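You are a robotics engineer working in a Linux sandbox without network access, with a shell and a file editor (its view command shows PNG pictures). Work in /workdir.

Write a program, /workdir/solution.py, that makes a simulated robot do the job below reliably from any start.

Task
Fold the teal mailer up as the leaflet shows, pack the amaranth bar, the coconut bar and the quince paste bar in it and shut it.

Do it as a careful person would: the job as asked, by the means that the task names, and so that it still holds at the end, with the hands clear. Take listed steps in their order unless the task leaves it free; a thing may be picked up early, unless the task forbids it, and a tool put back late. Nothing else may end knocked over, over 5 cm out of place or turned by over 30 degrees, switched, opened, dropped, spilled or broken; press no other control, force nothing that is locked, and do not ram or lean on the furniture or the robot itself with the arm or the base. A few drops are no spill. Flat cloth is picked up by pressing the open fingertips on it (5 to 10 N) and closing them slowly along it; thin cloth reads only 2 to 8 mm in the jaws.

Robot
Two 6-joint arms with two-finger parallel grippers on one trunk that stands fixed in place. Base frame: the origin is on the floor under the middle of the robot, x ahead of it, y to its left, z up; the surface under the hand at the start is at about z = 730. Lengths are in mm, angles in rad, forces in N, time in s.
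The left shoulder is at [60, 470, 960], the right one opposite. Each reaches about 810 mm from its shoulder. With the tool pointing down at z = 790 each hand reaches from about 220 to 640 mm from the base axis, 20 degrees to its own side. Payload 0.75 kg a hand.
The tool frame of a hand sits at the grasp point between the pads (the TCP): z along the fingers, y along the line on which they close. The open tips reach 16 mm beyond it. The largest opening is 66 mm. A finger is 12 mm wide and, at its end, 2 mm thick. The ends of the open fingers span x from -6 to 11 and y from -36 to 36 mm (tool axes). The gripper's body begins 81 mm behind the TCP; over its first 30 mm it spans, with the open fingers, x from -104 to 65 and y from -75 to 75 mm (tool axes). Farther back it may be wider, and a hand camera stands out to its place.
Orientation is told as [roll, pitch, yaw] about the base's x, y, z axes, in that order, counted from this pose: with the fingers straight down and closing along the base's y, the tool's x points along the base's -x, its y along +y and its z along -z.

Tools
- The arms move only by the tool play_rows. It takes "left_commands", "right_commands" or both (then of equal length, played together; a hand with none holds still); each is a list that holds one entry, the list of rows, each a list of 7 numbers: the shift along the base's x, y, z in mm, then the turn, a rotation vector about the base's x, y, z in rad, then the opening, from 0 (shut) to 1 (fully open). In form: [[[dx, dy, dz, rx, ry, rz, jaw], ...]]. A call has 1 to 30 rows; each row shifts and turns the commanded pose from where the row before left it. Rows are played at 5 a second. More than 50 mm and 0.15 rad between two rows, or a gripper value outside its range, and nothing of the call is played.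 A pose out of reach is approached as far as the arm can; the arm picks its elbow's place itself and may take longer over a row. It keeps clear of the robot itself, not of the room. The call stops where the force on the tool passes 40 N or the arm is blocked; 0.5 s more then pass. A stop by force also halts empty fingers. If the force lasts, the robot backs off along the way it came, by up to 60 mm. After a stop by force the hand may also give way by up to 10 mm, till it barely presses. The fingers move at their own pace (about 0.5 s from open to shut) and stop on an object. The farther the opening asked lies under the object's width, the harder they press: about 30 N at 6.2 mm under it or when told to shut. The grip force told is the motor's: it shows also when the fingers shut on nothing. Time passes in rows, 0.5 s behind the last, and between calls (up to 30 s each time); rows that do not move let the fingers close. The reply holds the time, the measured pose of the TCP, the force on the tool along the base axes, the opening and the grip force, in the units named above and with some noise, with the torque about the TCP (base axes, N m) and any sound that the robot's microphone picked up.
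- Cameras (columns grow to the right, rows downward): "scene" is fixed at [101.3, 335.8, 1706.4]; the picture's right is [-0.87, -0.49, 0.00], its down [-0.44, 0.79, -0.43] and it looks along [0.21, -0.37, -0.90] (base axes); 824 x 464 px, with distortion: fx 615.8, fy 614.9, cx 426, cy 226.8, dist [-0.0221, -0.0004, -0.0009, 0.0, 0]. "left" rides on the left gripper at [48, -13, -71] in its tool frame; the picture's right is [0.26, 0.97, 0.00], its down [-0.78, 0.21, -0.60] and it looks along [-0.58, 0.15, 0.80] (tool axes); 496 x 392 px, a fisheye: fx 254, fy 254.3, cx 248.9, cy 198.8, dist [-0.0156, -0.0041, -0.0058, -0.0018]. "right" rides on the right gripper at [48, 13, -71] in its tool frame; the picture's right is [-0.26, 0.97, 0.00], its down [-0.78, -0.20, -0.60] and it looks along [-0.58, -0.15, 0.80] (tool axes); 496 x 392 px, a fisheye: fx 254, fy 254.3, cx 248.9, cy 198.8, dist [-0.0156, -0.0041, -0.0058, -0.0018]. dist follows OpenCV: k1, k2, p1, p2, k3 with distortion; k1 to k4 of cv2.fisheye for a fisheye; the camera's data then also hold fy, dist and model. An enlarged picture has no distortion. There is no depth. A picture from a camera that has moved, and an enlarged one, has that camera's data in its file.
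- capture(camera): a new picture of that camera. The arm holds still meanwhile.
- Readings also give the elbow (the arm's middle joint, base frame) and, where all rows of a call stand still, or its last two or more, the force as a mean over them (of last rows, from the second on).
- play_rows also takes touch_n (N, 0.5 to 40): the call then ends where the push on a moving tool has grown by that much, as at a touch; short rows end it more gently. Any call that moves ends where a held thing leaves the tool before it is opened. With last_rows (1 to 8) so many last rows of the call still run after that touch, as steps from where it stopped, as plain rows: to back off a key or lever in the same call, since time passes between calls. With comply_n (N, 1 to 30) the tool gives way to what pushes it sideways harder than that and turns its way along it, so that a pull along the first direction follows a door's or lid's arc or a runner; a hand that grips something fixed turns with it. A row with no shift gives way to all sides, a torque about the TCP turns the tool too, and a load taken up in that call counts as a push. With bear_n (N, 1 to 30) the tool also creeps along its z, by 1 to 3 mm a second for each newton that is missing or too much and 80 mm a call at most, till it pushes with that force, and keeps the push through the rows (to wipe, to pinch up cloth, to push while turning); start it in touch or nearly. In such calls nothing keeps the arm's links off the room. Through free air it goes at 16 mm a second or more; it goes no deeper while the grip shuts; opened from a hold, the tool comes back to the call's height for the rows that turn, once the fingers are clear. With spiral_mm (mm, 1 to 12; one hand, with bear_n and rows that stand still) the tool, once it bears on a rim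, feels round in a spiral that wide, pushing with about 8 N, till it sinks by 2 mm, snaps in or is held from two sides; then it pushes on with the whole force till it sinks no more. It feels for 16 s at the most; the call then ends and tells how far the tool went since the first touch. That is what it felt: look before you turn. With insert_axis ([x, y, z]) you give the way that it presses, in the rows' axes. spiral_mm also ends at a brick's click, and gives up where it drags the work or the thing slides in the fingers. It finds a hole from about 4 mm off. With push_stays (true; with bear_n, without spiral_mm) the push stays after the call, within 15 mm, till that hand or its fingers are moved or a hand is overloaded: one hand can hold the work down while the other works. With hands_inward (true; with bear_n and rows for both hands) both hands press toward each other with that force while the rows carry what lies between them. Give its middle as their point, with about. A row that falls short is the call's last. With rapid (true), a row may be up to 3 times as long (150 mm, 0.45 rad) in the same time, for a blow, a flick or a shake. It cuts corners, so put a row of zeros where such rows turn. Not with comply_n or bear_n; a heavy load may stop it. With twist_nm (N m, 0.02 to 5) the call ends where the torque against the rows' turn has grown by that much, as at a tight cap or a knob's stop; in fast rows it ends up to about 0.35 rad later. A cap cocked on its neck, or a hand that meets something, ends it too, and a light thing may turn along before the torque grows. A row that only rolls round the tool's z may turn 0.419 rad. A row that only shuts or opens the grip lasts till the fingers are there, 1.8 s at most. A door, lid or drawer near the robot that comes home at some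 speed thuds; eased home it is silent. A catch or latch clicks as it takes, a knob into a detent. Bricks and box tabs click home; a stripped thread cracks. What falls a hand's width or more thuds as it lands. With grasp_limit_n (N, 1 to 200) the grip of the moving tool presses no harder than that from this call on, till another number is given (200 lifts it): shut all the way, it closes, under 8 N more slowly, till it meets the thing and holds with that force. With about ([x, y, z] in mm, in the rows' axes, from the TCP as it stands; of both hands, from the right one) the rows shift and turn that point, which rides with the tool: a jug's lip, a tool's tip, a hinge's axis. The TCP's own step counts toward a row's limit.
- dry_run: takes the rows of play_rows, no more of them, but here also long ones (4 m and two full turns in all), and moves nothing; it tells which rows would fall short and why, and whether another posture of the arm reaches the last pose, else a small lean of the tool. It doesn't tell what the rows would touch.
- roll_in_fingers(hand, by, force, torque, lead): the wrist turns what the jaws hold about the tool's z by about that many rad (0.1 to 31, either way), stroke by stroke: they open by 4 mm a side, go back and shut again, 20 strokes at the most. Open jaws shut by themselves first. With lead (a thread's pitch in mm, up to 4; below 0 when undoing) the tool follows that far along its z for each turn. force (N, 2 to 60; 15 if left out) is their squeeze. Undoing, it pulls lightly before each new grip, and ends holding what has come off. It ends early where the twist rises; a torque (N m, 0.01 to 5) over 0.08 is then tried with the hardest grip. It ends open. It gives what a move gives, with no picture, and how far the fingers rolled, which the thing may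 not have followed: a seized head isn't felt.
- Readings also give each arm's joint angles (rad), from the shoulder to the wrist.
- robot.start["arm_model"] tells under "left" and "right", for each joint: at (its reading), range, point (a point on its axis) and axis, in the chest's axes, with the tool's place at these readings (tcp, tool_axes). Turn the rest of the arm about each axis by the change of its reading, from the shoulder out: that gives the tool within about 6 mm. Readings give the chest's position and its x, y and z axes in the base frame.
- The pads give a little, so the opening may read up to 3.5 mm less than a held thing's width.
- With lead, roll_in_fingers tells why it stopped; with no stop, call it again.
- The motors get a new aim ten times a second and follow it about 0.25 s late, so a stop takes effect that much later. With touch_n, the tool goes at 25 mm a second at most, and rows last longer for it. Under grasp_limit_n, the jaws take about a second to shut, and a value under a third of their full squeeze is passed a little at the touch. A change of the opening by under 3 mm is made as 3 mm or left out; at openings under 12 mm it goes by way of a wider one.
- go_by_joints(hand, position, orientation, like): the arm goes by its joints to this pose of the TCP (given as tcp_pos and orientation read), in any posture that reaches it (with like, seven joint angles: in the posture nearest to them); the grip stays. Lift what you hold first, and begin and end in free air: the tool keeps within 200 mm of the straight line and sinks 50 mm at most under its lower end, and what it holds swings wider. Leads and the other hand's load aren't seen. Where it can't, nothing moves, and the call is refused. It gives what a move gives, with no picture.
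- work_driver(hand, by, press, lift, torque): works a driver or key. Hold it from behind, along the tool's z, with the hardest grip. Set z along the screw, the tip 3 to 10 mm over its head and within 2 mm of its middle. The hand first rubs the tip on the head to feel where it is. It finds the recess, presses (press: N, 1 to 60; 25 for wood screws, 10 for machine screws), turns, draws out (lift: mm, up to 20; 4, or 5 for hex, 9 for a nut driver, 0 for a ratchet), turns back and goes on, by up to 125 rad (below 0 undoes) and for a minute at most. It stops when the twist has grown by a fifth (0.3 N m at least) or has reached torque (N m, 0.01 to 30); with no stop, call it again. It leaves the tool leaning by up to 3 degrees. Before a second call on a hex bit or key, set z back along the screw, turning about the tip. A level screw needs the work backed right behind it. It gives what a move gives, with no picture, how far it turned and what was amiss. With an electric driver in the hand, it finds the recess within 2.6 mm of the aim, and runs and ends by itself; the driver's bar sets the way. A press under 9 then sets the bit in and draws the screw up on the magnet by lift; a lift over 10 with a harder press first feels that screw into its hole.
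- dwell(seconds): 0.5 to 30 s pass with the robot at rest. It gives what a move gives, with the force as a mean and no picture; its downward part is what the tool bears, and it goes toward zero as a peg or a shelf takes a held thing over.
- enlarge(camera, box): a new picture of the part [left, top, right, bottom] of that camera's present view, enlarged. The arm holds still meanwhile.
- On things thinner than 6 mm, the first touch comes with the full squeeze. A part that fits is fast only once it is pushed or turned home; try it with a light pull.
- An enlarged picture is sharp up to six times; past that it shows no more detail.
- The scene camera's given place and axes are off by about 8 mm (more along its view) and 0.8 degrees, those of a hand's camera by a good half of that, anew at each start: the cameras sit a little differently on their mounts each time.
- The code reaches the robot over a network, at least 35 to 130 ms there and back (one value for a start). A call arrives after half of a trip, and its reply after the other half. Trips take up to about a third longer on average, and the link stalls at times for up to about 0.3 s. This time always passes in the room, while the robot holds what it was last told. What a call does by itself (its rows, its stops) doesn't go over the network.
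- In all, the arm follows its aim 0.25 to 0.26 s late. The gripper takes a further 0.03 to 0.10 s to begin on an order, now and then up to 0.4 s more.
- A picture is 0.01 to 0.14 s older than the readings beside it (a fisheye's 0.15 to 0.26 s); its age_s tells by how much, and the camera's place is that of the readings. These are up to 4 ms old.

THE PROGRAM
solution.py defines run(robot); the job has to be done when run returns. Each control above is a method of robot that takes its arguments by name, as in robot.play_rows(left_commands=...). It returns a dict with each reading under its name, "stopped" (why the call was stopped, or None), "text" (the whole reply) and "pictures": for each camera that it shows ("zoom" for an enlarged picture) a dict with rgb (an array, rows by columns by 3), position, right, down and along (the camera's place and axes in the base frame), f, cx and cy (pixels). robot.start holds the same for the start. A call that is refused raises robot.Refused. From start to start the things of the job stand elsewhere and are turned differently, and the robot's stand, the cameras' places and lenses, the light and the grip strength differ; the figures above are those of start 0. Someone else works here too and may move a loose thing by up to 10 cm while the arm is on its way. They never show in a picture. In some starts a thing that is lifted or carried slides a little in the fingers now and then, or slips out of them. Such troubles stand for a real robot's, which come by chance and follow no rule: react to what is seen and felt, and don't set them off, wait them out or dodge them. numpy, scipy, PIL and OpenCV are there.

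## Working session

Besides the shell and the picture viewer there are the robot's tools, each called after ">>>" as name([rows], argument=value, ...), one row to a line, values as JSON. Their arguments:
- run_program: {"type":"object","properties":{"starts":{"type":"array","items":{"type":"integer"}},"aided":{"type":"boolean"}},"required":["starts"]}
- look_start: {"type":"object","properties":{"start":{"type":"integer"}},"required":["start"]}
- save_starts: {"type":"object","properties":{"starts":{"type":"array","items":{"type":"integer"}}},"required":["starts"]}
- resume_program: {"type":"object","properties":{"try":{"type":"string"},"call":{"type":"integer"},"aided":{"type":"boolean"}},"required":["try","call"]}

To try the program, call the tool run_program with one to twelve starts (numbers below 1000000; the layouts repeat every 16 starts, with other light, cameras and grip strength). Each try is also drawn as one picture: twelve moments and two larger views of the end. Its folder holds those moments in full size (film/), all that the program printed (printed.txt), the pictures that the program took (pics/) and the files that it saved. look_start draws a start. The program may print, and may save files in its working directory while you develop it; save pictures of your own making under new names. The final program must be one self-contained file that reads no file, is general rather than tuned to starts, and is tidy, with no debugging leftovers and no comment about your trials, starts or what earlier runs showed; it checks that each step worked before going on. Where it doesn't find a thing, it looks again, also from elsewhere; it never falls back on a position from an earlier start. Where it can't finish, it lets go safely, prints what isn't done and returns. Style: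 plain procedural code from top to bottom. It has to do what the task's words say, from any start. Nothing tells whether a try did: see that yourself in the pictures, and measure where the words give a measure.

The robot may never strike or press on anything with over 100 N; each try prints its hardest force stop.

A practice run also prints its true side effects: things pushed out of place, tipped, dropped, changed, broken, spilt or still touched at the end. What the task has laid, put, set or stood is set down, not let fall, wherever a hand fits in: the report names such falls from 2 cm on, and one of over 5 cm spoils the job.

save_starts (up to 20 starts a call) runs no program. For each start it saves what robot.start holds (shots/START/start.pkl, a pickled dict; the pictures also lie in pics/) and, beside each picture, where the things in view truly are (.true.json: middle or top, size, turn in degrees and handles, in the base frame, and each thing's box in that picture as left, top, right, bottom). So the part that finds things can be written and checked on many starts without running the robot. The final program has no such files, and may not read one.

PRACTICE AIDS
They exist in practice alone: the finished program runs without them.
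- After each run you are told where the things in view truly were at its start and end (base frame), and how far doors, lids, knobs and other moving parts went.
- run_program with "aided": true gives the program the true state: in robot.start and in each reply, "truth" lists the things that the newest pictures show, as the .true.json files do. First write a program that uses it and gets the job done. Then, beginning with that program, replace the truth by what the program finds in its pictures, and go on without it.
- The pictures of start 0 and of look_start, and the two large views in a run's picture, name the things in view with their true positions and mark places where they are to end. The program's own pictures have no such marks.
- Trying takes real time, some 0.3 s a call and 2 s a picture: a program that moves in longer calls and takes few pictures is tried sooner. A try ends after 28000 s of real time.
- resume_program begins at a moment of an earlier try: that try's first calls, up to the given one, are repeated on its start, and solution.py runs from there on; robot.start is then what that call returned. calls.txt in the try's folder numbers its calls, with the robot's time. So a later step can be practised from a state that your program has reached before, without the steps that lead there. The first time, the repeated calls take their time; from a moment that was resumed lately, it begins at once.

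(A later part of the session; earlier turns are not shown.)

>>> run_program(starts=[214,218,211,201,224,225,226,227], aided=true)

```text
start 214: the program ran to its end; ended at 1103 s after 525 calls; force stops 1, the hardest at 42 N; side effects: none; picture: runs/090_start214/film.png
truly, at the start (base frame, mm): teal mailer middle [335.0, -59.0, 731.0], turned -71.0 degrees; amaranth bar middle [461.0, 186.0, 738.0], turned 88.0 degrees; teal mailer inside top [339.0, -57.0, 733.0], turned -71.0 degrees; coconut bar middle [308.0, 216.0, 738.0], turned -100.0 degrees; quince paste bar middle [589.0, 168.0, 738.0], turned 136.0 degrees; teal mailer right back ear middle [444.0, -130.0, 731.0], turned to 0.0 degrees (shut 90.0, open 0.0); teal mailer back wall middle [412.0, -32.0, 731.0], turned to -0.0 degrees (shut 90.0, open 0.0); teal mailer right outer wall middle [372.0, -166.0, 731.0], turned to -0.0 degrees (shut 90.0, open 0.0); teal mailer right wall top middle [383.0, -197.0, 731.0], turned to -0.0 degrees (shut 90.0, open 0.0); teal mailer right lid wing middle [518.0, -95.0, 731.0], turned to 0.0 degrees (shut 90.0, open 0.0); teal mailer lid middle [487.0, -7.0, 731.0], turned to -0.0 degrees (shut 90.0, open 0.0); teal mailer right inner wall middle [393.0, -227.0, 731.0], turned to -0.0 degrees (shut 90.0, open 0.0); teal mailer right front ear middle [293.0, -181.0, 731.0], turned to -0.0 degrees (shut 90.0, open 0.0); teal mailer left inner wall middle [278.0, 109.0, 731.0], turned to -0.0 degrees (shut 90.0, open 0.0); teal mailer front wall middle [259.0, -85.0, 731.0], turned to 0.0 degrees (shut 90.0, open 0.0); teal mailer left back ear middle [377.0, 64.0, 731.0], turned to 0.0 degrees (shut 90.0, open 0.0)
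truly, at the end (base frame, mm): teal mailer middle [375.0, -36.0, 731.0], turned -90.0 degrees; amaranth bar middle [375.0, -43.0, 741.0], turned 90.0 degrees; teal mailer inside top [379.0, -36.0, 733.0], turned -90.0 degrees; coconut bar middle [240.0, 236.0, 738.0], turned -104.0 degrees; quince paste bar middle [378.0, -47.0, 757.0], turned 91.0 degrees; teal mailer left front ear middle [346.0, 44.0, 760.0], turned to 89.4 degrees (shut 90.0, open 0.0); folded t-shirt middle [383.0, -385.0, 761.0], turned -89.0 degrees; teal mailer left outer wall middle [375.0, 48.0, 761.0], turned to 89.5 degrees (shut 90.0, open 0.0); teal mailer left inner wall middle [375.0, 41.0, 762.0], turned to 94.5 degrees (shut 90.0, open 0.0); teal mailer left wall top middle [375.0, 45.0, 791.0], turned to 84.8 degrees (shut 90.0, open 0.0); folded t-shirt middle [375.0, -393.0, 740.0], turned -91.0 degrees; teal mailer left back ear middle [404.0, 45.0, 760.0], turned to 89.4 degrees (shut 90.0, open 0.0); teal mailer right lid wing middle [450.0, -105.0, 841.0], turned to 94.7 degrees (shut 90.0, open 0.0); teal mailer right wall top middle [376.0, -116.0, 791.0], turned to 80.6 degrees (shut 90.0, open 0.0); teal mailer front wall middle [324.0, -36.0, 761.0], turned to 89.2 degrees (shut 90.0, open 0.0); teal mailer right outer wall middle [376.0, -119.0, 761.0], turned to 89.6 degrees (shut 90.0, open 0.0)
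truly, parts that move: teal mailer right back ear turns from 90 (shut) to 0 (open) degrees: 0 at the start, -1.2 to 148 on the way, 89.4 at the end; teal mailer back wall turns from 90 (shut) to 0 (open) degrees: -0 at the start, -0 to 93.8 on the way, 89.3 at the end; teal mailer right outer wall turns from 90 (shut) to 0 (open) degrees: -0 at the start, -0.1 to 90.5 on the way, 89.6 at the end; teal mailer right wall top turns from 90 (shut) to 0 (open) degrees: -0 at the start, -0.2 to 98.6 on the way, 80.6 at the end; teal mailer right lid wing turns from 90 (shut) to 0 (open) degrees: 0 at the start, 0 to 158.5 on the way, 94.7 at the end; teal mailer lid turns from 90 (shut) to 0 (open) degrees: -0 at the start, -79.9 to 24.4 on the way, -45.8 at the end; teal mailer right inner wall turns from 90 (shut) to 0 (open) degrees: -0 at the start, -0 to 109.1 on the way, 98.6 at the end; teal mailer right front ear turns from 90 (shut) to 0 (open) degrees: -0 at the start, -12.6 to 148.6 on the way, 89.4 at the end
make room on the table: the coconut bar has been moved
pack the third bar: a move was cut short (out of reach)
pack the third bar: a move was cut short (out of reach)
pack the third bar: a move was cut short (out of reach)
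pack the third bar: a move was cut short (out of reach)
pack the third bar: a move was cut short (out of reach)
shut the lid: a move was cut short (stopped in row 2 (left hand): the force on the tool passed its limit at 42 N (the readings are from after the stop); the commanded pose is now the measured one)

start 218: the program ran to its end; ended at 1395 s after 657 calls; force stops 0; side effects: none; picture: runs/090_start218/film.png
truly, at the start (base frame, mm): teal mailer middle [424.0, -62.0, 731.0], turned 160.0 degrees; amaranth bar middle [550.0, 112.0, 738.0], turned -71.0 degrees; teal mailer inside top [423.0, -66.0, 733.0], turned 160.0 degrees; coconut bar middle [402.0, 129.0, 738.0], turned 141.0 degrees; quince paste bar middle [631.0, 82.0, 738.0], turned 107.0 degrees; teal mailer back wall middle [397.0, -139.0, 731.0], turned to -0.0 degrees (shut 90.0, open 0.0); teal mailer right back ear middle [301.0, -102.0, 731.0], turned to 0.0 degrees (shut 90.0, open 0.0); teal mailer lid middle [369.0, -213.0, 731.0], turned to -0.0 degrees (shut 90.0, open 0.0); teal mailer left back ear middle [493.0, -172.0, 731.0], turned to 0.0 degrees (shut 90.0, open 0.0); teal mailer right outer wall middle [318.0, -23.0, 731.0], turned to -0.0 degrees (shut 90.0, open 0.0); teal mailer left outer wall middle [531.0, -101.0, 731.0], turned to -0.0 degrees (shut 90.0, open 0.0); teal mailer front wall middle [452.0, 13.0, 731.0], turned to 0.0 degrees (shut 90.0, open 0.0); teal mailer right lid wing middle [281.0, -181.0, 731.0], turned to 0.0 degrees (shut 90.0, open 0.0); teal mailer left lid wing middle [457.0, -245.0, 731.0], turned to 0.0 degrees (shut 90.0, open 0.0); teal mailer right wall top middle [288.0, -12.0, 731.0], turned to -0.0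 degrees (shut 90.0, open 0.0); teal mailer left wall top middle [561.0, -112.0, 731.0], turned to -0.0 degrees (shut 90.0, open 0.0)
truly, at the end (base frame, mm): teal mailer middle [368.0, -35.0, 731.0], turned -90.0 degrees; teal mailer inside top [372.0, -35.0, 733.0], turned -90.0 degrees; quince paste bar middle [365.0, -41.0, 773.0], turned 90.0 degrees; folded t-shirt middle [383.0, -485.0, 761.0], turned -89.0 degrees; teal mailer right wall top middle [368.0, -115.0, 791.0], turned to 86.4 degrees (shut 90.0, open 0.0); teal mailer left wall top middle [369.0, 45.0, 791.0], turned to 85.5 degrees (shut 90.0, open 0.0); folded t-shirt middle [375.0, -493.0, 740.0], turned -91.0 degrees; teal mailer right outer wall middle [368.0, -119.0, 761.0], turned to 89.5 degrees (shut 90.0, open 0.0); teal mailer right front ear middle [338.0, -115.0, 760.0], turned to 89.4 degrees (shut 90.0, open 0.0); teal mailer right inner wall middle [368.0, -112.0, 762.0], turned to 92.9 degrees (shut 90.0, open 0.0); teal mailer right lid wing middle [369.0, -105.0, 767.0], turned to 97.0 degrees (shut 90.0, open 0.0); teal mailer right back ear middle [396.0, -116.0, 759.0], turned to 89.5 degrees (shut 90.0, open 0.0); teal mailer left outer wall middle [369.0, 48.0, 761.0], turned to 89.5 degrees (shut 90.0, open 0.0); teal mailer left front ear middle [339.0, 45.0, 760.0], turned to 89.4 degrees (shut 90.0, open 0.0); teal mailer left inner wall middle [369.0, 41.0, 762.0], turned to 93.8 degrees (shut 90.0, open 0.0); teal mailer left lid wing middle [370.0, 36.0, 767.0], turned to 92.5 degrees (shut 90.0, open 0.0)
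truly, parts that move: teal mailer back wall turns from 90 (shut) to 0 (open) degrees: -0 at the start, -0 to 93.7 on the way, 90.4 at the end; teal mailer right back ear turns from 90 (shut) to 0 (open) degrees: 0 at the start, -1.1 to 148.1 on the way, 89.5 at the end; teal mailer lid turns from 90 (shut) to 0 (open) degrees: -0 at the start, -82.6 to 91.4 on the way, 91.3 at the end; teal mailer left back ear turns from 90 (shut) to 0 (open) degrees: 0 at the start, -7.6 to 156.6 on the way, 90.1 at the end; teal mailer right outer wall turns from 90 (shut) to 0 (open) degrees: -0 at the start, -0 to 90.5 on the way, 89.5 at the end; teal mailer left outer wall turns from 90 (shut) to 0 (open) degrees: -0 at the start, -0 to 90.6 on the way, 89.5 at the end; teal mailer front wall turns from 90 (shut) to 0 (open) degrees: 0 at the start, 0 to 139 on the way, 89.1 at the end; teal mailer right lid wing turns from 90 (shut) to 0 (open) degrees: 0 at the start, 0 to 162.6 on the way, 97 at the end
roll the left side over: a move was cut short (out of reach)

start 211: the program ran to its end; ended at 1151 s after 529 calls; force stops 0; side effects: none; picture: runs/090_start211/film.png
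truly, at the start (base frame, mm): teal mailer middle [348.0, -111.0, 731.0], turned -68.0 degrees; amaranth bar middle [469.0, 162.0, 738.0], turned -83.0 degrees; teal mailer inside top [352.0, -110.0, 733.0], turned -68.0 degrees; coconut bar middle [371.0, 143.0, 738.0], turned 134.0 degrees; quince paste bar middle [570.0, 153.0, 738.0], turned 21.0 degrees; teal mailer left lid wing middle [462.0, 36.0, 731.0], turned to 0.0 degrees (shut 90.0, open 0.0); teal mailer left inner wall middle [281.0, 54.0, 731.0], turned to -0.0 degrees (shut 90.0, open 0.0); teal mailer left back ear middle [383.0, 14.0, 731.0], turned to 0.0 degrees (shut 90.0, open 0.0); teal mailer left wall top middle [293.0, 24.0, 731.0], turned to -0.0 degrees (shut 90.0, open 0.0); teal mailer front wall middle [274.0, -142.0, 731.0], turned to 0.0 degrees (shut 90.0, open 0.0); teal mailer right front ear middle [314.0, -236.0, 731.0], turned to -0.0 degrees (shut 90.0, open 0.0); teal mailer left outer wall middle [306.0, -6.0, 731.0], turned to -0.0 degrees (shut 90.0, open 0.0); teal mailer right outer wall middle [391.0, -216.0, 731.0], turned to -0.0 degrees (shut 90.0, open 0.0); teal mailer back wall middle [424.0, -80.0, 731.0], turned to -0.0 degrees (shut 90.0, open 0.0); teal mailer left front ear middle [236.0, -46.0, 731.0], turned to -0.0 degrees (shut 90.0, open 0.0); teal mailer right wall top middle [404.0, -246.0, 731.0], turned to -0.0 degrees (shut 90.0, open 0.0)
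truly, at the end (base frame, mm): teal mailer middle [380.0, -39.0, 731.0], turned -91.0 degrees; amaranth bar middle [381.0, -45.0, 741.0], turned -91.0 degrees; teal mailer inside top [384.0, -39.0, 733.0], turned -91.0 degrees; coconut bar middle [380.0, -41.0, 773.0], turned 90.0 degrees; quince paste bar middle [380.0, -44.0, 757.0], turned -90.0 degrees; folded t-shirt middle [383.0, -435.0, 761.0], turned -89.0 degrees; folded t-shirt middle [375.0, -443.0, 740.0], turned -91.0 degrees; teal mailer right wall top middle [379.0, -119.0, 791.0], turned to 80.4 degrees (shut 90.0, open 0.0); teal mailer left wall top middle [381.0, 42.0, 791.0], turned to 86.2 degrees (shut 90.0, open 0.0); teal mailer right outer wall middle [379.0, -122.0, 761.0], turned to 89.6 degrees (shut 90.0, open 0.0); teal mailer right front ear middle [350.0, -119.0, 760.0], turned to 89.4 degrees (shut 90.0, open 0.0); teal mailer right inner wall middle [379.0, -115.0, 763.0], turned to 98.8 degrees (shut 90.0, open 0.0); teal mailer right lid wing middle [380.0, -108.0, 767.0], turned to 98.3 degrees (shut 90.0, open 0.0); teal mailer right back ear middle [407.0, -119.0, 759.0], turned to 89.5 degrees (shut 90.0, open 0.0); teal mailer left outer wall middle [381.0, 45.0, 761.0], turned to 89.5 degrees (shut 90.0, open 0.0); teal mailer left front ear middle [351.0, 42.0, 760.0], turned to 89.6 degrees (shut 90.0, open 0.0)
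truly, parts that move: teal mailer left lid wing turns from 90 (shut) to 0 (open) degrees: 0 at the start, 0 to 153.6 on the way, 91.8 at the end; teal mailer left inner wall turns from 90 (shut) to 0 (open) degrees: -0 at the start, -0 to 109.4 on the way, 93.1 at the end; teal mailer left back ear turns from 90 (shut) to 0 (open) degrees: 0 at the start, -7.3 to 155.4 on the way, 89.5 at the end; teal mailer left wall top turns from 90 (shut) to 0 (open) degrees: -0 at the start, -0.1 to 93.5 on the way, 86.2 at the end; teal mailer front wall turns from 90 (shut) to 0 (open) degrees: 0 at the start, 0 to 138.8 on the way, 89.1 at the end; teal mailer right front ear turns from 90 (shut) to 0 (open) degrees: -0 at the start, -8.3 to 145.8 on the way, 89.4 at the end; teal mailer left outer wall turns from 90 (shut) to 0 (open) degrees: -0 at the start, -0 to 90.7 on the way, 89.5 at the end; teal mailer right outer wall turns from 90 (shut) to 0 (open) degrees: -0 at the start, -0 to 90.5 on the way, 89.6 at the end

start 201: the program ran to its end; ended at 1302 s after 633 calls; force stops 0; side effects: none; picture: runs/090_start201/film.png
truly, at the start (base frame, mm): teal mailer middle [394.0, -193.0, 731.0], turned -84.0 degrees; amaranth bar middle [535.0, 47.0, 738.0], turned 80.0 degrees; teal mailer inside top [398.0, -193.0, 733.0], turned -84.0 degrees; coconut bar middle [418.0, 49.0, 738.0], turned -9.0 degrees; quince paste bar middle [642.0, 87.0, 738.0], turned 117.0 degrees; teal mailer left inner wall middle [375.0, -16.0, 731.0], turned to -0.0 degrees (shut 90.0, open 0.0); teal mailer left wall top middle [378.0, -48.0, 731.0], turned to -0.0 degrees (shut 90.0, open 0.0); teal mailer right outer wall middle [406.0, -306.0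, 731.0], turned to -0.0 degrees (shut 90.0, open 0.0); teal mailer right back ear middle [484.0, -287.0, 731.0], turned to 0.0 degrees (shut 90.0, open 0.0); teal mailer back wall middle [475.0, -185.0, 731.0], turned to -0.0 degrees (shut 90.0, open 0.0); teal mailer right wall top middle [409.0, -338.0, 731.0], turned to -0.0 degrees (shut 90.0, open 0.0); teal mailer left outer wall middle [382.0, -81.0, 731.0], turned to -0.0 degrees (shut 90.0, open 0.0); teal mailer right front ear middle [325.0, -303.0, 731.0], turned to -0.0 degrees (shut 90.0, open 0.0); teal mailer right inner wall middle [413.0, -370.0, 731.0], turned to -0.0 degrees (shut 90.0, open 0.0); teal mailer front wall middle [314.0, -202.0, 731.0], turned to 0.0 degrees (shut 90.0, open 0.0); teal mailer left back ear middle [462.0, -83.0, 731.0], turned to 0.0 degrees (shut 90.0, open 0.0)
truly, at the end (base frame, mm): teal mailer middle [378.0, -31.0, 732.0], turned -90.0 degrees; amaranth bar middle [374.0, -35.0, 741.0], turned 90.0 degrees; teal mailer inside top [382.0, -31.0, 733.0], turned -90.0 degrees; coconut bar middle [377.0, -39.0, 757.0], turned -90.0 degrees; quince paste bar middle [375.0, -36.0, 773.0], turned 91.0 degrees; teal mailer right wall top middle [378.0, -112.0, 791.0], turned to 85.3 degrees (shut 90.0, open 0.0); teal mailer left wall top middle [377.0, 49.0, 790.0], turned to 94.9 degrees (shut 90.0, open 0.0); folded t-shirt middle [433.0, -485.0, 761.0], turned -89.0 degrees; teal mailer right outer wall middle [378.0, -115.0, 761.0], turned to 89.5 degrees (shut 90.0, open 0.0); teal mailer left outer wall middle [377.0, 52.0, 761.0], turned to 89.6 degrees (shut 90.0, open 0.0); teal mailer right front ear middle [348.0, -112.0, 760.0], turned to 89.4 degrees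 (shut 90.0, open 0.0); teal mailer left front ear middle [348.0, 49.0, 760.0], turned to 89.4 degrees (shut 90.0, open 0.0); teal mailer right inner wall middle [378.0, -108.0, 762.0], turned to 94.0 degrees (shut 90.0, open 0.0); folded t-shirt middle [425.0, -493.0, 740.0], turned -91.0 degrees; teal mailer left inner wall middle [377.0, 45.0, 761.0], turned to 84.4 degrees (shut 90.0, open 0.0); teal mailer right lid wing middle [379.0, -100.0, 767.0], turned to 100.1 degrees (shut 90.0, open 0.0)
truly, parts that move: teal mailer left inner wall turns from 90 (shut) to 0 (open) degrees: -0 at the start, -0 to 100.6 on the way, 84.4 at the end; teal mailer left wall top turns from 90 (shut) to 0 (open) degrees: -0 at the start, -0.1 to 95.3 on the way, 94.9 at the end; teal mailer right outer wall turns from 90 (shut) to 0 (open) degrees: -0 at the start, -0 to 90.5 on the way, 89.5 at the end; teal mailer right back ear turns from 90 (shut) to 0 (open) degrees: 0 at the start, -1.1 to 147.7 on the way, 89.5 at the end; teal mailer back wall turns from 90 (shut) to 0 (open) degrees: -0 at the start, -0 to 94 on the way, 90.7 at the end; teal mailer right wall top turns from 90 (shut) to 0 (open) degrees: -0 at the start, -0.7 to 98.7 on the way, 85.3 at the end; teal mailer left outer wall turns from 90 (shut) to 0 (open) degrees: -0 at the start, -0 to 90.8 on the way, 89.6 at the end; teal mailer right front ear turns from 90 (shut) to 0 (open) degrees: -0 at the start, -8.8 to 148.4 on the way, 89.4 at the end

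start 224: the program ran to its end; ended at 1164 s after 552 calls; force stops 0; side effects: none; picture: runs/090_start224/film.png
truly, at the start (base frame, mm): teal mailer middle [243.0, -29.0, 731.0], turned -93.0 degrees; amaranth bar middle [468.0, 235.0, 738.0], turned 36.0 degrees; teal mailer inside top [247.0, -29.0, 733.0], turned -93.0 degrees; coconut bar middle [345.0, 233.0, 738.0], turned -76.0 degrees; quince paste bar middle [437.0, 145.0, 738.0], turned -8.0 degrees; teal mailer back wall middle [324.0, -34.0, 731.0], turned to -0.0 degrees (shut 90.0, open 0.0); teal mailer lid middle [404.0, -38.0, 731.0], turned to -0.0 degrees (shut 90.0, open 0.0); teal mailer left lid wing middle [409.0, 55.0, 731.0], turned to 0.0 degrees (shut 90.0, open 0.0); teal mailer left back ear middle [328.0, 69.0, 731.0], turned to 0.0 degrees (shut 90.0, open 0.0); teal mailer right lid wing middle [399.0, -131.0, 731.0], turned to 0.0 degrees (shut 90.0, open 0.0); teal mailer right back ear middle [317.0, -136.0, 731.0], turned to 0.0 degrees (shut 90.0, open 0.0); teal mailer tuck flap middle [479.0, -42.0, 731.0], turned to -0.0 degrees (shut 90.0, open 0.0); teal mailer left inner wall middle [253.0, 148.0, 731.0], turned to -0.0 degrees (shut 90.0, open 0.0); teal mailer left outer wall middle [249.0, 84.0, 731.0], turned to -0.0 degrees (shut 90.0, open 0.0); teal mailer left wall top middle [251.0, 116.0, 731.0], turned to -0.0 degrees (shut 90.0, open 0.0); teal mailer right outer wall middle [237.0, -142.0, 731.0], turned to -0.0 degrees (shut 90.0, open 0.0)
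truly, at the end (base frame, mm): teal mailer middle [381.0, -32.0, 731.0], turned -89.0 degrees; amaranth bar middle [380.0, -38.0, 773.0], turned -89.0 degrees; teal mailer inside top [385.0, -32.0, 733.0], turned -89.0 degrees; coconut bar middle [380.0, -33.0, 757.0], turned -90.0 degrees; folded t-shirt middle [333.0, -385.0, 761.0], turned -89.0 degrees; folded t-shirt middle [325.0, -393.0, 740.0], turned -91.0 degrees; teal mailer right wall top middle [381.0, -113.0, 791.0], turned to 83.7 degrees (shut 90.0, open 0.0); teal mailer left wall top middle [380.0, 48.0, 791.0], turned to 85.1 degrees (shut 90.0, open 0.0); teal mailer right outer wall middle [381.0, -116.0, 761.0], turned to 89.6 degrees (shut 90.0, open 0.0); teal mailer right front ear middle [352.0, -113.0, 760.0], turned to 89.4 degrees (shut 90.0, open 0.0); teal mailer right inner wall middle [381.0, -109.0, 763.0], turned to 95.5 degrees (shut 90.0, open 0.0); teal mailer right lid wing middle [382.0, -102.0, 767.0], turned to 97.3 degrees (shut 90.0, open 0.0); teal mailer right back ear middle [410.0, -112.0, 759.0], turned to 89.5 degrees (shut 90.0, open 0.0); teal mailer left outer wall middle [380.0, 51.0, 761.0], turned to 89.5 degrees (shut 90.0, open 0.0); teal mailer left front ear middle [350.0, 47.0, 760.0], turned to 89.4 degrees (shut 90.0, open 0.0); teal mailer left inner wall middle [380.0, 44.0, 762.0], turned to 94.2 degrees (shut 90.0, open 0.0)
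truly, parts that move: teal mailer back wall turns from 90 (shut) to 0 (open) degrees: -0 at the start, -0 to 93.5 on the way, 90.5 at the end; teal mailer lid turns from 90 (shut) to 0 (open) degrees: -0 at the start, -83.6 to 91.4 on the way, 91.4 at the end; teal mailer left lid wing turns from 90 (shut) to 0 (open) degrees: 0 at the start, 0 to 160.3 on the way, 95.9 at the end; teal mailer left back ear turns from 90 (shut) to 0 (open) degrees: 0 at the start, -7.8 to 155.2 on the way, 89.5 at the end; teal mailer right lid wing turns from 90 (shut) to 0 (open) degrees: 0 at the start, 0 to 162.5 on the way, 97.3 at the end; teal mailer right back ear turns from 90 (shut) to 0 (open) degrees: 0 at the start, -1.2 to 148 on the way, 89.5 at the end; teal mailer tuck flap turns from 90 (shut) to 0 (open) degrees: -0 at the start, -0 to 135.4 on the way, 88.2 at the end; teal mailer left inner wall turns from 90 (shut) to 0 (open) degrees: -0 at the start, -0 to 109.8 on the way, 94.2 at the end

start 225: the program ran to its end; ended at 1306 s after 636 calls; force stops 0; side effects: none; picture: runs/090_start225/film.png
truly, at the start (base frame, mm): teal mailer middle [412.0, -172.0, 731.0], turned -144.0 degrees; amaranth bar middle [414.0, 87.0, 738.0], turned -7.0 degrees; teal mailer inside top [414.0, -175.0, 733.0], turned -144.0 degrees; coconut bar middle [298.0, 120.0, 738.0], turned 11.0 degrees; quince paste bar middle [559.0, 105.0, 738.0], turned -37.0 degrees; teal mailer right outer wall middle [320.0, -238.0, 731.0], turned to -0.0 degrees (shut 90.0, open 0.0); teal mailer right wall top middle [294.0, -257.0, 731.0], turned to -0.0 degrees (shut 90.0, open 0.0); teal mailer right front ear middle [282.0, -167.0, 731.0], turned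 to -0.0 degrees (shut 90.0, open 0.0); teal mailer right back ear middle [375.0, -296.0, 731.0], turned to 0.0 degrees (shut 90.0, open 0.0); teal mailer front wall middle [365.0, -106.0, 731.0], turned to 0.0 degrees (shut 90.0, open 0.0); teal mailer back wall middle [459.0, -238.0, 731.0], turned to -0.0 degrees (shut 90.0, open 0.0); teal mailer right inner wall middle [268.0, -276.0, 731.0], turned to -0.0 degrees (shut 90.0, open 0.0); teal mailer left front ear middle [448.0, -47.0, 731.0], turned to -0.0 degrees (shut 90.0, open 0.0); teal mailer right lid wing middle [430.0, -357.0, 731.0], turned to 0.0 degrees (shut 90.0, open 0.0); teal mailer lid middle [506.0, -302.0, 731.0], turned to -0.0 degrees (shut 90.0, open 0.0); teal mailer left outer wall middle [504.0, -106.0, 731.0], turned to -0.0 degrees (shut 90.0, open 0.0)
truly, at the end (base frame, mm): teal mailer middle [381.0, -35.0, 732.0], turned -91.0 degrees; amaranth bar middle [379.0, -41.0, 757.0], turned -90.0 degrees; teal mailer inside top [385.0, -35.0, 733.0], turned -91.0 degrees; coconut bar middle [379.0, -41.0, 741.0], turned -91.0 degrees; quince paste bar middle [380.0, -42.0, 773.0], turned -91.0 degrees; folded t-shirt middle [383.0, -485.0, 761.0], turned -89.0 degrees; teal mailer right wall top middle [379.0, -115.0, 791.0], turned to 81.4 degrees (shut 90.0, open 0.0); teal mailer left wall top middle [382.0, 45.0, 790.0], turned to 94.9 degrees (shut 90.0, open 0.0); teal mailer right outer wall middle [379.0, -119.0, 761.0], turned to 89.6 degrees (shut 90.0, open 0.0); folded t-shirt middle [375.0, -493.0, 740.0], turned -91.0 degrees; teal mailer right front ear middle [350.0, -115.0, 760.0], turned to 89.4 degrees (shut 90.0, open 0.0); teal mailer right inner wall middle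 [379.0, -112.0, 763.0], turned to 97.8 degrees (shut 90.0, open 0.0); teal mailer right lid wing middle [380.0, -104.0, 767.0], turned to 97.7 degrees (shut 90.0, open 0.0); teal mailer right back ear middle [408.0, -116.0, 759.0], turned to 89.5 degrees (shut 90.0, open 0.0); teal mailer left outer wall middle [382.0, 48.0, 761.0], turned to 89.6 degrees (shut 90.0, open 0.0); teal mailer left front ear middle [353.0, 46.0, 760.0], turned to 89.4 degrees (shut 90.0, open 0.0)
truly, parts that move: teal mailer right outer wall turns from 90 (shut) to 0 (open) degrees: -0 at the start, -0.1 to 90.5 on the way, 89.6 at the end; teal mailer right wall top turns from 90 (shut) to 0 (open) degrees: -0 at the start, -0.5 to 98.3 on the way, 81.4 at the end; teal mailer right front ear turns from 90 (shut) to 0 (open) degrees: -0 at the start, -9.5 to 152.7 on the way, 89.4 at the end; teal mailer right back ear turns from 90 (shut) to 0 (open) degrees: 0 at the start, -1.1 to 150.8 on the way, 89.5 at the end; teal mailer front wall turns from 90 (shut) to 0 (open) degrees: 0 at the start, 0 to 139.4 on the way, 89.1 at the end; teal mailer back wall turns from 90 (shut) to 0 (open) degrees: -0 at the start, -0 to 94.1 on the way, 90.8 at the end; teal mailer right inner wall turns from 90 (shut) to 0 (open) degrees: -0 at the start, -0.5 to 109.5 on the way, 97.8 at the end; teal mailer left front ear turns from 90 (shut) to 0 (open) degrees: -0 at the start, -9.5 to 149 on the way, 89.4 at the end

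start 226: the program ran to its end; ended at 1250 s after 586 calls; force stops 0; side effects: none; picture: runs/090_start226/film.png
truly, at the start (base frame, mm): teal mailer middle [337.0, -115.0, 731.0], turned -56.0 degrees; amaranth bar middle [429.0, 137.0, 738.0], turned 8.0 degrees; teal mailer inside top [340.0, -113.0, 733.0], turned -56.0 degrees; coconut bar middle [301.0, 150.0, 738.0], turned 9.0 degrees; quince paste bar middle [605.0, 141.0, 738.0], turned -95.0 degrees; teal mailer front wall middle [270.0, -160.0, 731.0], turned to 0.0 degrees (shut 90.0, open 0.0); teal mailer back wall middle [404.0, -70.0, 731.0], turned to -0.0 degrees (shut 90.0, open 0.0); teal mailer left outer wall middle [274.0, -21.0, 731.0], turned to -0.0 degrees (shut 90.0, open 0.0); teal mailer right outer wall middle [400.0, -209.0, 731.0], turned to -0.0 degrees (shut 90.0, open 0.0); teal mailer left front ear middle [213.0, -74.0, 731.0], turned to -0.0 degrees (shut 90.0, open 0.0); teal mailer left back ear middle [346.0, 14.0, 731.0], turned to 0.0 degrees (shut 90.0, open 0.0); teal mailer right front ear middle [328.0, -244.0, 731.0], turned to -0.0 degrees (shut 90.0, open 0.0); teal mailer right back ear middle [460.0, -156.0, 731.0], turned to 0.0 degrees (shut 90.0, open 0.0); teal mailer left wall top middle [255.0, 6.0, 731.0], turned to -0.0 degrees (shut 90.0, open 0.0); teal mailer right wall top middle [418.0, -236.0, 731.0], turned to -0.0 degrees (shut 90.0, open 0.0); teal mailer lid middle [470.0, -26.0, 731.0], turned to -0.0 degrees (shut 90.0, open 0.0)
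truly, at the end (base frame, mm): teal mailer middle [375.0, -36.0, 731.0], turned -90.0 degrees; amaranth bar middle [373.0, -45.0, 741.0], turned -90.0 degrees; teal mailer inside top [379.0, -36.0, 733.0], turned -90.0 degrees; coconut bar middle [374.0, -41.0, 757.0], turned -90.0 degrees; quince paste bar middle [374.0, -41.0, 773.0], turned -90.0 degrees; folded t-shirt middle [383.0, -435.0, 761.0], turned -89.0 degrees; folded t-shirt middle [375.0, -443.0, 740.0], turned -91.0 degrees; teal mailer right wall top middle [375.0, -116.0, 791.0], turned to 80.5 degrees (shut 90.0, open 0.0); teal mailer left wall top middle [374.0, 45.0, 791.0], turned to 80.9 degrees (shut 90.0, open 0.0); teal mailer right outer wall middle [375.0, -119.0, 761.0], turned to 89.6 degrees (shut 90.0, open 0.0); teal mailer right front ear middle [346.0, -116.0, 760.0], turned to 89.4 degrees (shut 90.0, open 0.0); teal mailer right inner wall middle [375.0, -112.0, 763.0], turned to 98.7 degrees (shut 90.0, open 0.0); teal mailer right lid wing middle [376.0, -104.0, 767.0], turned to 98.2 degrees (shut 90.0, open 0.0); teal mailer right back ear middle [403.0, -116.0, 759.0], turned to 89.5 degrees (shut 90.0, open 0.0); teal mailer left outer wall middle [374.0, 48.0, 761.0], turned to 89.6 degrees (shut 90.0, open 0.0); teal mailer left front ear middle [345.0, 44.0, 760.0], turned to 89.5 degrees (shut 90.0, open 0.0)
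truly, parts that move: teal mailer front wall turns from 90 (shut) to 0 (open) degrees: 0 at the start, 0 to 139.1 on the way, 89.1 at the end; teal mailer back wall turns from 90 (shut) to 0 (open) degrees: -0 at the start, -0 to 94.5 on the way, 90.5 at the end; teal mailer left outer wall turns from 90 (shut) to 0 (open) degrees: -0 at the start, -0 to 90.7 on the way, 89.6 at the end; teal mailer right outer wall turns from 90 (shut) to 0 (open) degrees: -0 at the start, -0 to 90.5 on the way, 89.6 at the end; teal mailer left front ear turns from 90 (shut) to 0 (open) degrees: -0 at the start, -9.1 to 153.1 on the way, 89.5 at the end; teal mailer left back ear turns from 90 (shut) to 0 (open) degrees: 0 at the start, -7.7 to 154.7 on the way, 89.5 at the end; teal mailer right front ear turns from 90 (shut) to 0 (open) degrees: -0 at the start, -9.1 to 147.2 on the way, 89.4 at the end; teal mailer right back ear turns from 90 (shut) to 0 (open) degrees: 0 at the start, -1.2 to 147.9 on the way, 89.5 at the end

start 227: the program ran to its end; ended at 1500 s after 725 calls; force stops 0; side effects: gift box lid is still touched; gift box left dust is still touched; gift box left roll is still touched; picture: runs/090_start227/film.png
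truly, at the start (base frame, mm): teal mailer middle [348.0, -111.0, 731.0], turned -68.0 degrees; amaranth bar middle [469.0, 162.0, 738.0], turned -83.0 degrees; teal mailer inside top [352.0, -110.0, 733.0], turned -68.0 degrees; coconut bar middle [371.0, 143.0, 738.0], turned 134.0 degrees; quince paste bar middle [570.0, 153.0, 738.0], turned 21.0 degrees; teal mailer front wall middle [274.0, -142.0, 731.0], turned to 0.0 degrees (shut 90.0, open 0.0); teal mailer back wall middle [424.0, -80.0, 731.0], turned to -0.0 degrees (shut 90.0, open 0.0); teal mailer left outer wall middle [306.0, -6.0, 731.0], turned to -0.0 degrees (shut 90.0, open 0.0); teal mailer left front ear middle [236.0, -46.0, 731.0], turned to -0.0 degrees (shut 90.0, open 0.0); teal mailer right outer wall middle [391.0, -216.0, 731.0], turned to -0.0 degrees (shut 90.0, open 0.0); teal mailer left back ear middle [383.0, 14.0, 731.0], turned to 0.0 degrees (shut 90.0, open 0.0); teal mailer right front ear middle [314.0, -236.0, 731.0], turned to -0.0 degrees (shut 90.0, open 0.0); teal mailer left wall top middle [293.0, 24.0, 731.0], turned to -0.0 degrees (shut 90.0, open 0.0); teal mailer right back ear middle [461.0, -176.0, 731.0], turned to 0.0 degrees (shut 90.0, open 0.0); teal mailer right wall top middle [404.0, -246.0, 731.0], turned to -0.0 degrees (shut 90.0, open 0.0); teal mailer left inner wall middle [281.0, 54.0, 731.0], turned to -0.0 degrees (shut 90.0, open 0.0)
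truly, at the end (base frame, mm): teal mailer middle [370.0, -25.0, 731.0], turned -90.0 degrees; amaranth bar middle [374.0, -17.0, 741.0], turned -86.0 degrees; coconut bar middle [371.0, -16.0, 757.0], turned 94.0 degrees; teal mailer left wall top middle [371.0, 55.0, 790.0], turned to 95.6 degrees (shut 90.0, open 0.0); teal mailer tuck flap middle [327.0, -25.0, 807.0], turned to 103.3 degrees (shut 90.0, open 0.0); teal mailer left lid wing middle [372.0, 30.0, 800.0], turned to 144.1 degrees (shut 90.0, open 0.0); teal mailer left outer wall middle [371.0, 59.0, 761.0], turned to 89.5 degrees (shut 90.0, open 0.0); teal mailer left inner wall middle [371.0, 51.0, 761.0], turned to 83.7 degrees (shut 90.0, open 0.0); teal mailer lid middle [377.0, -25.0, 812.0], turned to 65.4 degrees (shut 90.0, open 0.0); teal mailer left front ear middle [342.0, 55.0, 760.0], turned to 89.4 degrees (shut 90.0, open 0.0); teal mailer front wall middle [319.0, -25.0, 761.0], turned to 89.4 degrees (shut 90.0, open 0.0); teal mailer right lid wing middle [368.0, -94.0, 792.0], turned to 97.0 degrees (shut 90.0, open 0.0); teal mailer right wall top middle [370.0, -105.0, 791.0], turned to 82.0 degrees (shut 90.0, open 0.0); teal mailer right front ear middle [341.0, -105.0, 760.0], turned to 89.4 degrees (shut 90.0, open 0.0); teal mailer right inner wall middle [370.0, -101.0, 763.0], turned to 97.2 degrees (shut 90.0, open 0.0); teal mailer back wall middle [422.0, -25.0, 761.0], turned to 89.5 degrees (shut 90.0, open 0.0)
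truly, parts that move: teal mailer front wall turns from 90 (shut) to 0 (open) degrees: 0 at the start, 0 to 139.6 on the way, 89.4 at the end; teal mailer back wall turns from 90 (shut) to 0 (open) degrees: -0 at the start, -0 to 94.9 on the way, 89.5 at the end; teal mailer left outer wall turns from 90 (shut) to 0 (open) degrees: -0 at the start, -0 to 91 on the way, 89.5 at the end; teal mailer left front ear turns from 90 (shut) to 0 (open) degrees: -0 at the start, -10 to 156.3 on the way, 89.4 at the end; teal mailer right outer wall turns from 90 (shut) to 0 (open) degrees: -0 at the start, -0 to 90.5 on the way, 89.6 at the end; teal mailer left back ear turns from 90 (shut) to 0 (open) degrees: 0 at the start, -8.2 to 154.2 on the way, 89.5 at the end; teal mailer right front ear turns from 90 (shut) to 0 (open) degrees: -0 at the start, -10 to 145.3 on the way, 89.4 at the end; teal mailer left wall top turns from 90 (shut) to 0 (open) degrees: -0 at the start, -0.1 to 95.8 on the way, 95.6 at the end
make room on the table: the coconut bar has been moved
shut the lid: something is in the way of the lid
shut the lid: something is in the way of the lid
shut the lid: something is in the way of the lid
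shut the lid: something is in the way of the lid
shut the lid: something is in the way of the lid
```

```bash
cd /workdir; for d in runs/090_*; do echo "## $d"; grep AMISS $d/log.txt | cut -c1-150; sed -n '/STEP 22/,$p' $d/log.txt | grep -E "over|holding|SLID|look r" | sed 's/  */ /g; s/\[ /[/g; s/ | err $//; s/^\[[0-9]* t=[0-9]*\] //' | cut -c1-130; done
```

```text
## runs/090_start201
over (378,-31,-90,t0) tip [-78 4 71] miss [0 0 0] F [-3 -3 1] w 45.1
holding Linner=84 Ltop=95 (378,-31,-90,t0) tip [-76 1 65] miss [2 -3 0] F [3 1 21] w 45.1
look r 110 0.97 [2 -1 0] (378,-31,-90,t0) | err Linner=14 Ltop=-14
holding Ltop=95 (378,-31,-90,t0) tip [-73 -2 65] miss [1 -4 1] F [0 1 21] w 45.1
look r 178 0.86 [2 3 4] (378,-31,-90,t0) back=91 lid=32 Lwing=96 | err Linner=14 Ltop=-14
look r 112 0.93 [-3 -1 0] (378,-31,-90,t0) | err Linner=14 Ltop=-14
holding Ltop=95 (378,-31,-90,t0) tip [-74 0 65] miss [1 -4 1] F [2 -1 22] w 45.1
look r 210 0.88 [-1 -4 2] (378,-31,-90,t0) | err Linner=14 Ltop=-14
## runs/090_start211
over (380,-36,-90,t0) tip [-80 -1 66] miss [0 0 0] F [1 1 1] w 47.6
holding Ltop=86 (382,-38,-91,t0) tip [-77 3 65] miss [0 -1 0] F [2 5 25] w 47.4
look r 117 0.96 [-1 -5 -1] (382,-38,-91,t0) | err Ltop=-5
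holding Ltop=86 (381,-38,-91,t0) tip [-77 -5 65] miss [0 -2 1] F [3 4 24] w 47.0
look r 162 0.78 [2 4 3] (381,-38,-91,t0) back=91 lid=31 | err Ltop=-5
look r 124 0.91 [-3 1 1] (381,-38,-91,t0) | err Ltop=-5
holding Ltop=86 (381,-38,-91,t0) tip [-77 -2 65] miss [-1 -2 0] F [2 4 23] w 47.0
look r 231 0.91 [-1 -4 4] (380,-39,-91,t0) | err Ltop=-5
## runs/090_start214
[32 t=51] AMISS make room on the table | the coconut bar has been moved | at ['clear_work_zone', 'move_bar', 'take_bar']
[468 t=1008] AMISS pack the third bar | a move was cut short (out of reach) | at ['pack_bar', 'take_next_bar', 'take_bar']
[492 t=1051] AMISS pack the third bar | a move was cut short (out of reach) | at ['pack_bar', 'take_next_bar', 'take_bar']
[518 t=1097] AMISS pack the third bar | a move was cut short (out of reach) | at ['pack_bar', 'lift', 'move']
[521 t=1100] AMISS pack the third bar | a move was cut short (out of reach) | at ['clear_hands', 'move', 'play']
[524 t=1102] AMISS pack the third bar | a move was cut short (out of reach) | at ['clear_hands', 'move', 'play']
[525 t=1103] AMISS shut the lid | a move was cut short (stopped in row 2 (left hand): the force on the tool passed its limit at 42 N (the readings are
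## runs/090_start218
[333 t=699] AMISS roll the left side over | a move was cut short (out of reach) | at ['roll_side', 'roll_in', 'set_jaw']
over (369,-35,-90,t0) tip [-78 2 68] miss [0 0 0] F [2 4 -3] w 46.9
holding Louter=90 Ltop=86 (369,-35,-90,t0) tip [-78 2 65] miss [-1 -2 0] F [-2 1 26] w 46.5
look r 102 0.93 [3 3 0] (369,-35,-90,t0) | err Rtop=-5 Rinner=5
holding Ltop=86 (369,-35,-90,t0) tip [-76 6 65] miss [-1 -2 0] F [-2 1 23] w 46.5
look r 177 0.84 [1 3 4] (369,-35,-90,t0) back=91 lid=30 | err Rtop=-5 Rinner=5
look r 109 0.92 [-2 -2 1] (369,-35,-90,t0) | err Rtop=-5 Rinner=5
holding Ltop=86 (369,-35,-90,t0) tip [-77 5 65] miss [-1 -2 0] F [0 1 24] w 46.5
look r 225 0.94 [-1 -3 2] (368,-35,-90,t0) | err Rtop=-5 Rinner=5
## runs/090_start224
over (382,-33,-89,t0) tip [-77 5 72] miss [0 0 0] F [-3 -4 2] w 48.1
holding Louter=90 Ltop=85 (382,-33,-89,t0) tip [-78 3 65] miss [-1 -1 0] F [-1 5 23] w 45.4
look r 106 0.98 [1 2 1] (382,-33,-89,t0)
holding Ltop=85 (382,-33,-89,t0) tip [-78 5 65] miss [-2 -1 0] F [1 4 23] w 45.0
look r 182 0.83 [2 2 3] (381,-33,-89,t0) back=91 lid=30
look r 49 0.4 [-2 -1 2] (381,-33,-89,t0)
look r 71 0.51 [6 1 7] (381,-33,-89,t0) | err Rwing=5
look r 68 0.61 [-7 3 1] (381,-33,-89,t0) | err Rwing=20 tuck=6
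look r 112 0.94 [-2 -2 1] (381,-33,-89,t0)
holding Ltop=85 (381,-33,-89,t0) tip [-78 3 65] miss [-3 -1 0] F [-1 3 22] w 44.8
look r 222 0.92 [-1 -4 1] (381,-32,-89,t0)
## runs/090_start225
over (382,-36,-90,t0) tip [-76 3 72] miss [0 0 0] F [1 0 1] w 47.0
holding Ltop=95 Linner=84 (382,-36,-90,t0) tip [-75 0 65] miss [2 -4 0] F [2 2 19] w 47.0
look r 110 0.99 [2 2 0] (382,-36,-90,t0) | err Ltop=-14 Linner=14
holding Ltop=95 (382,-36,-90,t0) tip [-73 2 65] miss [1 -4 0] F [1 1 22] w 47.0
look r 156 0.77 [1 3 3] (382,-36,-90,t0) back=91 lid=33 Lwing=99 | err Ltop=-14 Linner=14
look r 109 0.89 [1 -1 1] (382,-36,-90,t0) | err Ltop=-14 Linner=14
holding Ltop=95 (382,-36,-90,t0) tip [-71 2 65] miss [1 -5 0] F [2 0 20] w 47.0
look r 220 0.9 [-1 -2 4] (381,-35,-91,t0) | err Ltop=-14 Linner=14
## runs/090_start226
over (375,-36,-90,t0) tip [-78 2 69] miss [0 0 0] F [0 0 1] w 44.9
holding Ltop=81 (376,-36,-90,t0) tip [-78 3 65] miss [-1 -1 1] F [-1 2 23] w 44.9
look r 102 0.93 [2 1 0] (376,-36,-90,t0)
holding Ltop=81 (376,-36,-90,t0) tip [-75 3 65] miss [-1 -1 1] F [0 2 23] w 44.9
look r 168 0.82 [2 2 4] (375,-36,-90,t0) back=91 lid=31
look r 80 0.67 [1 0 1] (375,-36,-90,t0)
look r 69 0.57 [3 2 6] (375,-36,-90,t0)
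look r 70 0.61 [-4 4 2] (375,-36,-90,t0) | err Rwing=14
look r 110 0.96 [1 -1 1] (375,-36,-90,t0)
holding Ltop=81 (375,-36,-90,t0) tip [-72 3 65] miss [-1 -1 1] F [1 3 22] w 44.9
look r 213 0.91 [-3 -4 2] (375,-36,-90,t0)
## runs/090_start227
[32 t=51] AMISS make room on the table | the coconut bar has been moved | at ['clear_work_zone', 'move_bar', 'take_bar']
[547 t=1140] AMISS shut the lid | something is in the way of the lid | at ['shut_lid']
[598 t=1245] AMISS shut the lid | something is in the way of the lid | at ['shut_lid']
[636 t=1322] AMISS shut the lid | something is in the way of the lid | at ['shut_lid']
[688 t=1430] AMISS shut the lid | something is in the way of the lid | at ['shut_lid']
[725 t=1500] AMISS shut the lid | something is in the way of the lid | at ['shut_lid']
over (380,-36,-90,t0) tip [-76 3 71] miss [0 0 0] F [3 4 -4] w 46.5
holding Ltop=95 Linner=84 (381,-34,-90,t0) tip [-75 0 64] miss [3 -4 -1] F [4 2 21] w 46.5
look r 107 0.99 [6 -6 -2] (381,-34,-90,t0) | err Ltop=-14 Linner=14
holding Ltop=95 (362,-31,-100,t0) tip [-67 -10 63] miss [5 -9 -1] F [7 2 18] w 46.5
look r 107 0.5 [-6 26 -1] (362,-31,-100,t0) back=91 Lwing=104 lid=15 | err Ltop=-14 Linner=14 Lwing=-11
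look r 100 0.54 [-8 29 -6] (362,-31,-100,t0) | err Ltop=-14 Linner=14 Lwing=-11 lid=6
look r 137 0.9 [-8 41 -1] (362,-31,-100,t0) | err Ltop=-14 Linner=14 Lwing=-11
look r 115 0.86 [0 -1 0] (362,-31,-100,t1) | err Ltop=-14 Linner=14 Lwing=-11
look r 13 0.3 [2 -2 0] (361,-12,-97,t0) | err Ltop=-14 Linner=13 lid=16
look r 9 0.33 [3 -2 1] (361,-12,-97,t0) | err Ltop=-14 Linner=13 lid=14
look r 34 0.67 [1 -2 0] (361,-12,-97,t0) | err Ltop=-14 Linner=13 lid=7 tuck=11
look r 16 0.3 [1 -2 0] (361,-12,-97,t0) | err Ltop=-14 Linner=13 lid=16
look r 0 0.0 [0 5 0] (361,-12,-97,t0) | err Ltop=-14 Linner=13 lid=18
look r 14 0.37 [2 -2 -1] (361,-12,-97,t0) | err Ltop=-14 Linner=13 lid=16
over Lwing=97 (378,-44,-89,t0) tip [-76 4 71] miss [0 0 0] F [1 1 1] w 46.5
holding Ltop=95 Lwing=103 (378,-44,-89,t0) tip [-74 4 68] miss [3 0 4] F [3 3 26] w 46.5
look r 90 0.67 [2 -4 1] (378,-44,-89,t0) | err Ltop=-14 Linner=14 Lwing=-8
look r 92 0.69 [3 -8 1] (378,-44,-89,t0) | err Ltop=-14 Linner=14 Lwing=-8
look r 89 0.67 [2 -5 1] (378,-44,-89,t0) | err Ltop=-14 Linner=14 Lwing=-8
look r 89 0.67 [2 -4 1] (378,-44,-89,t0) | err Ltop=-14 Linner=14 Lwing=-8
look r 90 0.66 [1 5 3] (378,-44,-89,t0) | err Ltop=-14 Linner=14 Lwing=-8 lid=-10 tuck=9
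look r 92 0.7 [2 -5 1] (378,-44,-89,t0) | err Ltop=-14 Linner=14 Lwing=-8
over (365,-40,-92,t0) tip [-76 6 72] miss [0 0 0] F [-3 -2 2] w 46.5
holding Ltop=95 Lwing=104 (365,-40,-93,t1) tip [-74 1 66] miss [3 -3 2] F [4 2 20] w 46.5
look r 53 0.39 [4 -3 1] (365,-39,-93,t1) | err Ltop=-14 Linner=14 Lwing=-6
look r 43 0.3 [12 -5 4] (365,-39,-93,t1) | err Ltop=-14 Linner=14 Lwing=-6 Rwing=-8
look r 55 0.4 [3 -2 2] (365,-39,-93,t1) | err Ltop=-14 Linner=14 Lwing=-6 Rwing=5
look r 77 0.59 [3 0 1] (365,-39,-93,t1) | err Ltop=-14 Linner=14 Lwing=-6 Rwing=-13
look r 83 0.62 [4 1 0] (365,-39,-93,t1) | err Ltop=-14 Linner=14 Lwing=-6 tuck=5
look r 101 0.78 [4 -4 0] (365,-39,-93,t1) | err Ltop=-14 Linner=14 Lwing=-6 Rwing=-13
look r 28 0.76 [1 -1 -1] (355,-35,-94,t0) | err Ltop=-14 Linner=14 Rwing=-15
over Lwing=97 lid=29 (382,-34,-90,t0) tip [-77 4 71] miss [0 0 0] F [0 0 -4] w 46.5
holding Ltop=95 Lwing=100 (382,-34,-91,t0) tip [-75 1 66] miss [2 -3 1] F [3 2 22] w 46.5
look r 57 0.43 [4 -3 1] (382,-34,-90,t0) | err Ltop=-14 Linner=14
look r 77 0.52 [14 -7 9] (382,-34,-90,t0) | err Ltop=-14 Linner=14 tuck=-8 Rwing=-13
look r 59 0.45 [3 -3 2] (382,-34,-90,t0) | err Ltop=-14 Linner=14
look r 79 0.62 [2 -2 2] (382,-34,-90,t0) | err Ltop=-14 Linner=14 Rwing=-17
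look r 28 0.33 [1 8 0] (382,-34,-90,t0) | err Ltop=-14 Linner=14 lid=44 Rwing=-18
look r 43 0.34 [0 -4 2] (382,-34,-90,t0) | err Ltop=-14 Linner=14 Rwing=-17
over (371,-26,-90,t0) tip [-76 4 71] miss [0 0 0] F [-4 -4 2] w 46.5
holding Ltop=95 Lwing=104 lid=34 (370,-26,-91,t1) tip [-74 1 66] miss [3 -3 2] F [4 4 23] w 46.5
look r 108 0.81 [4 -5 1] (370,-25,-90,t0) | err Ltop=-14 Linner=14 Lwing=-8
```

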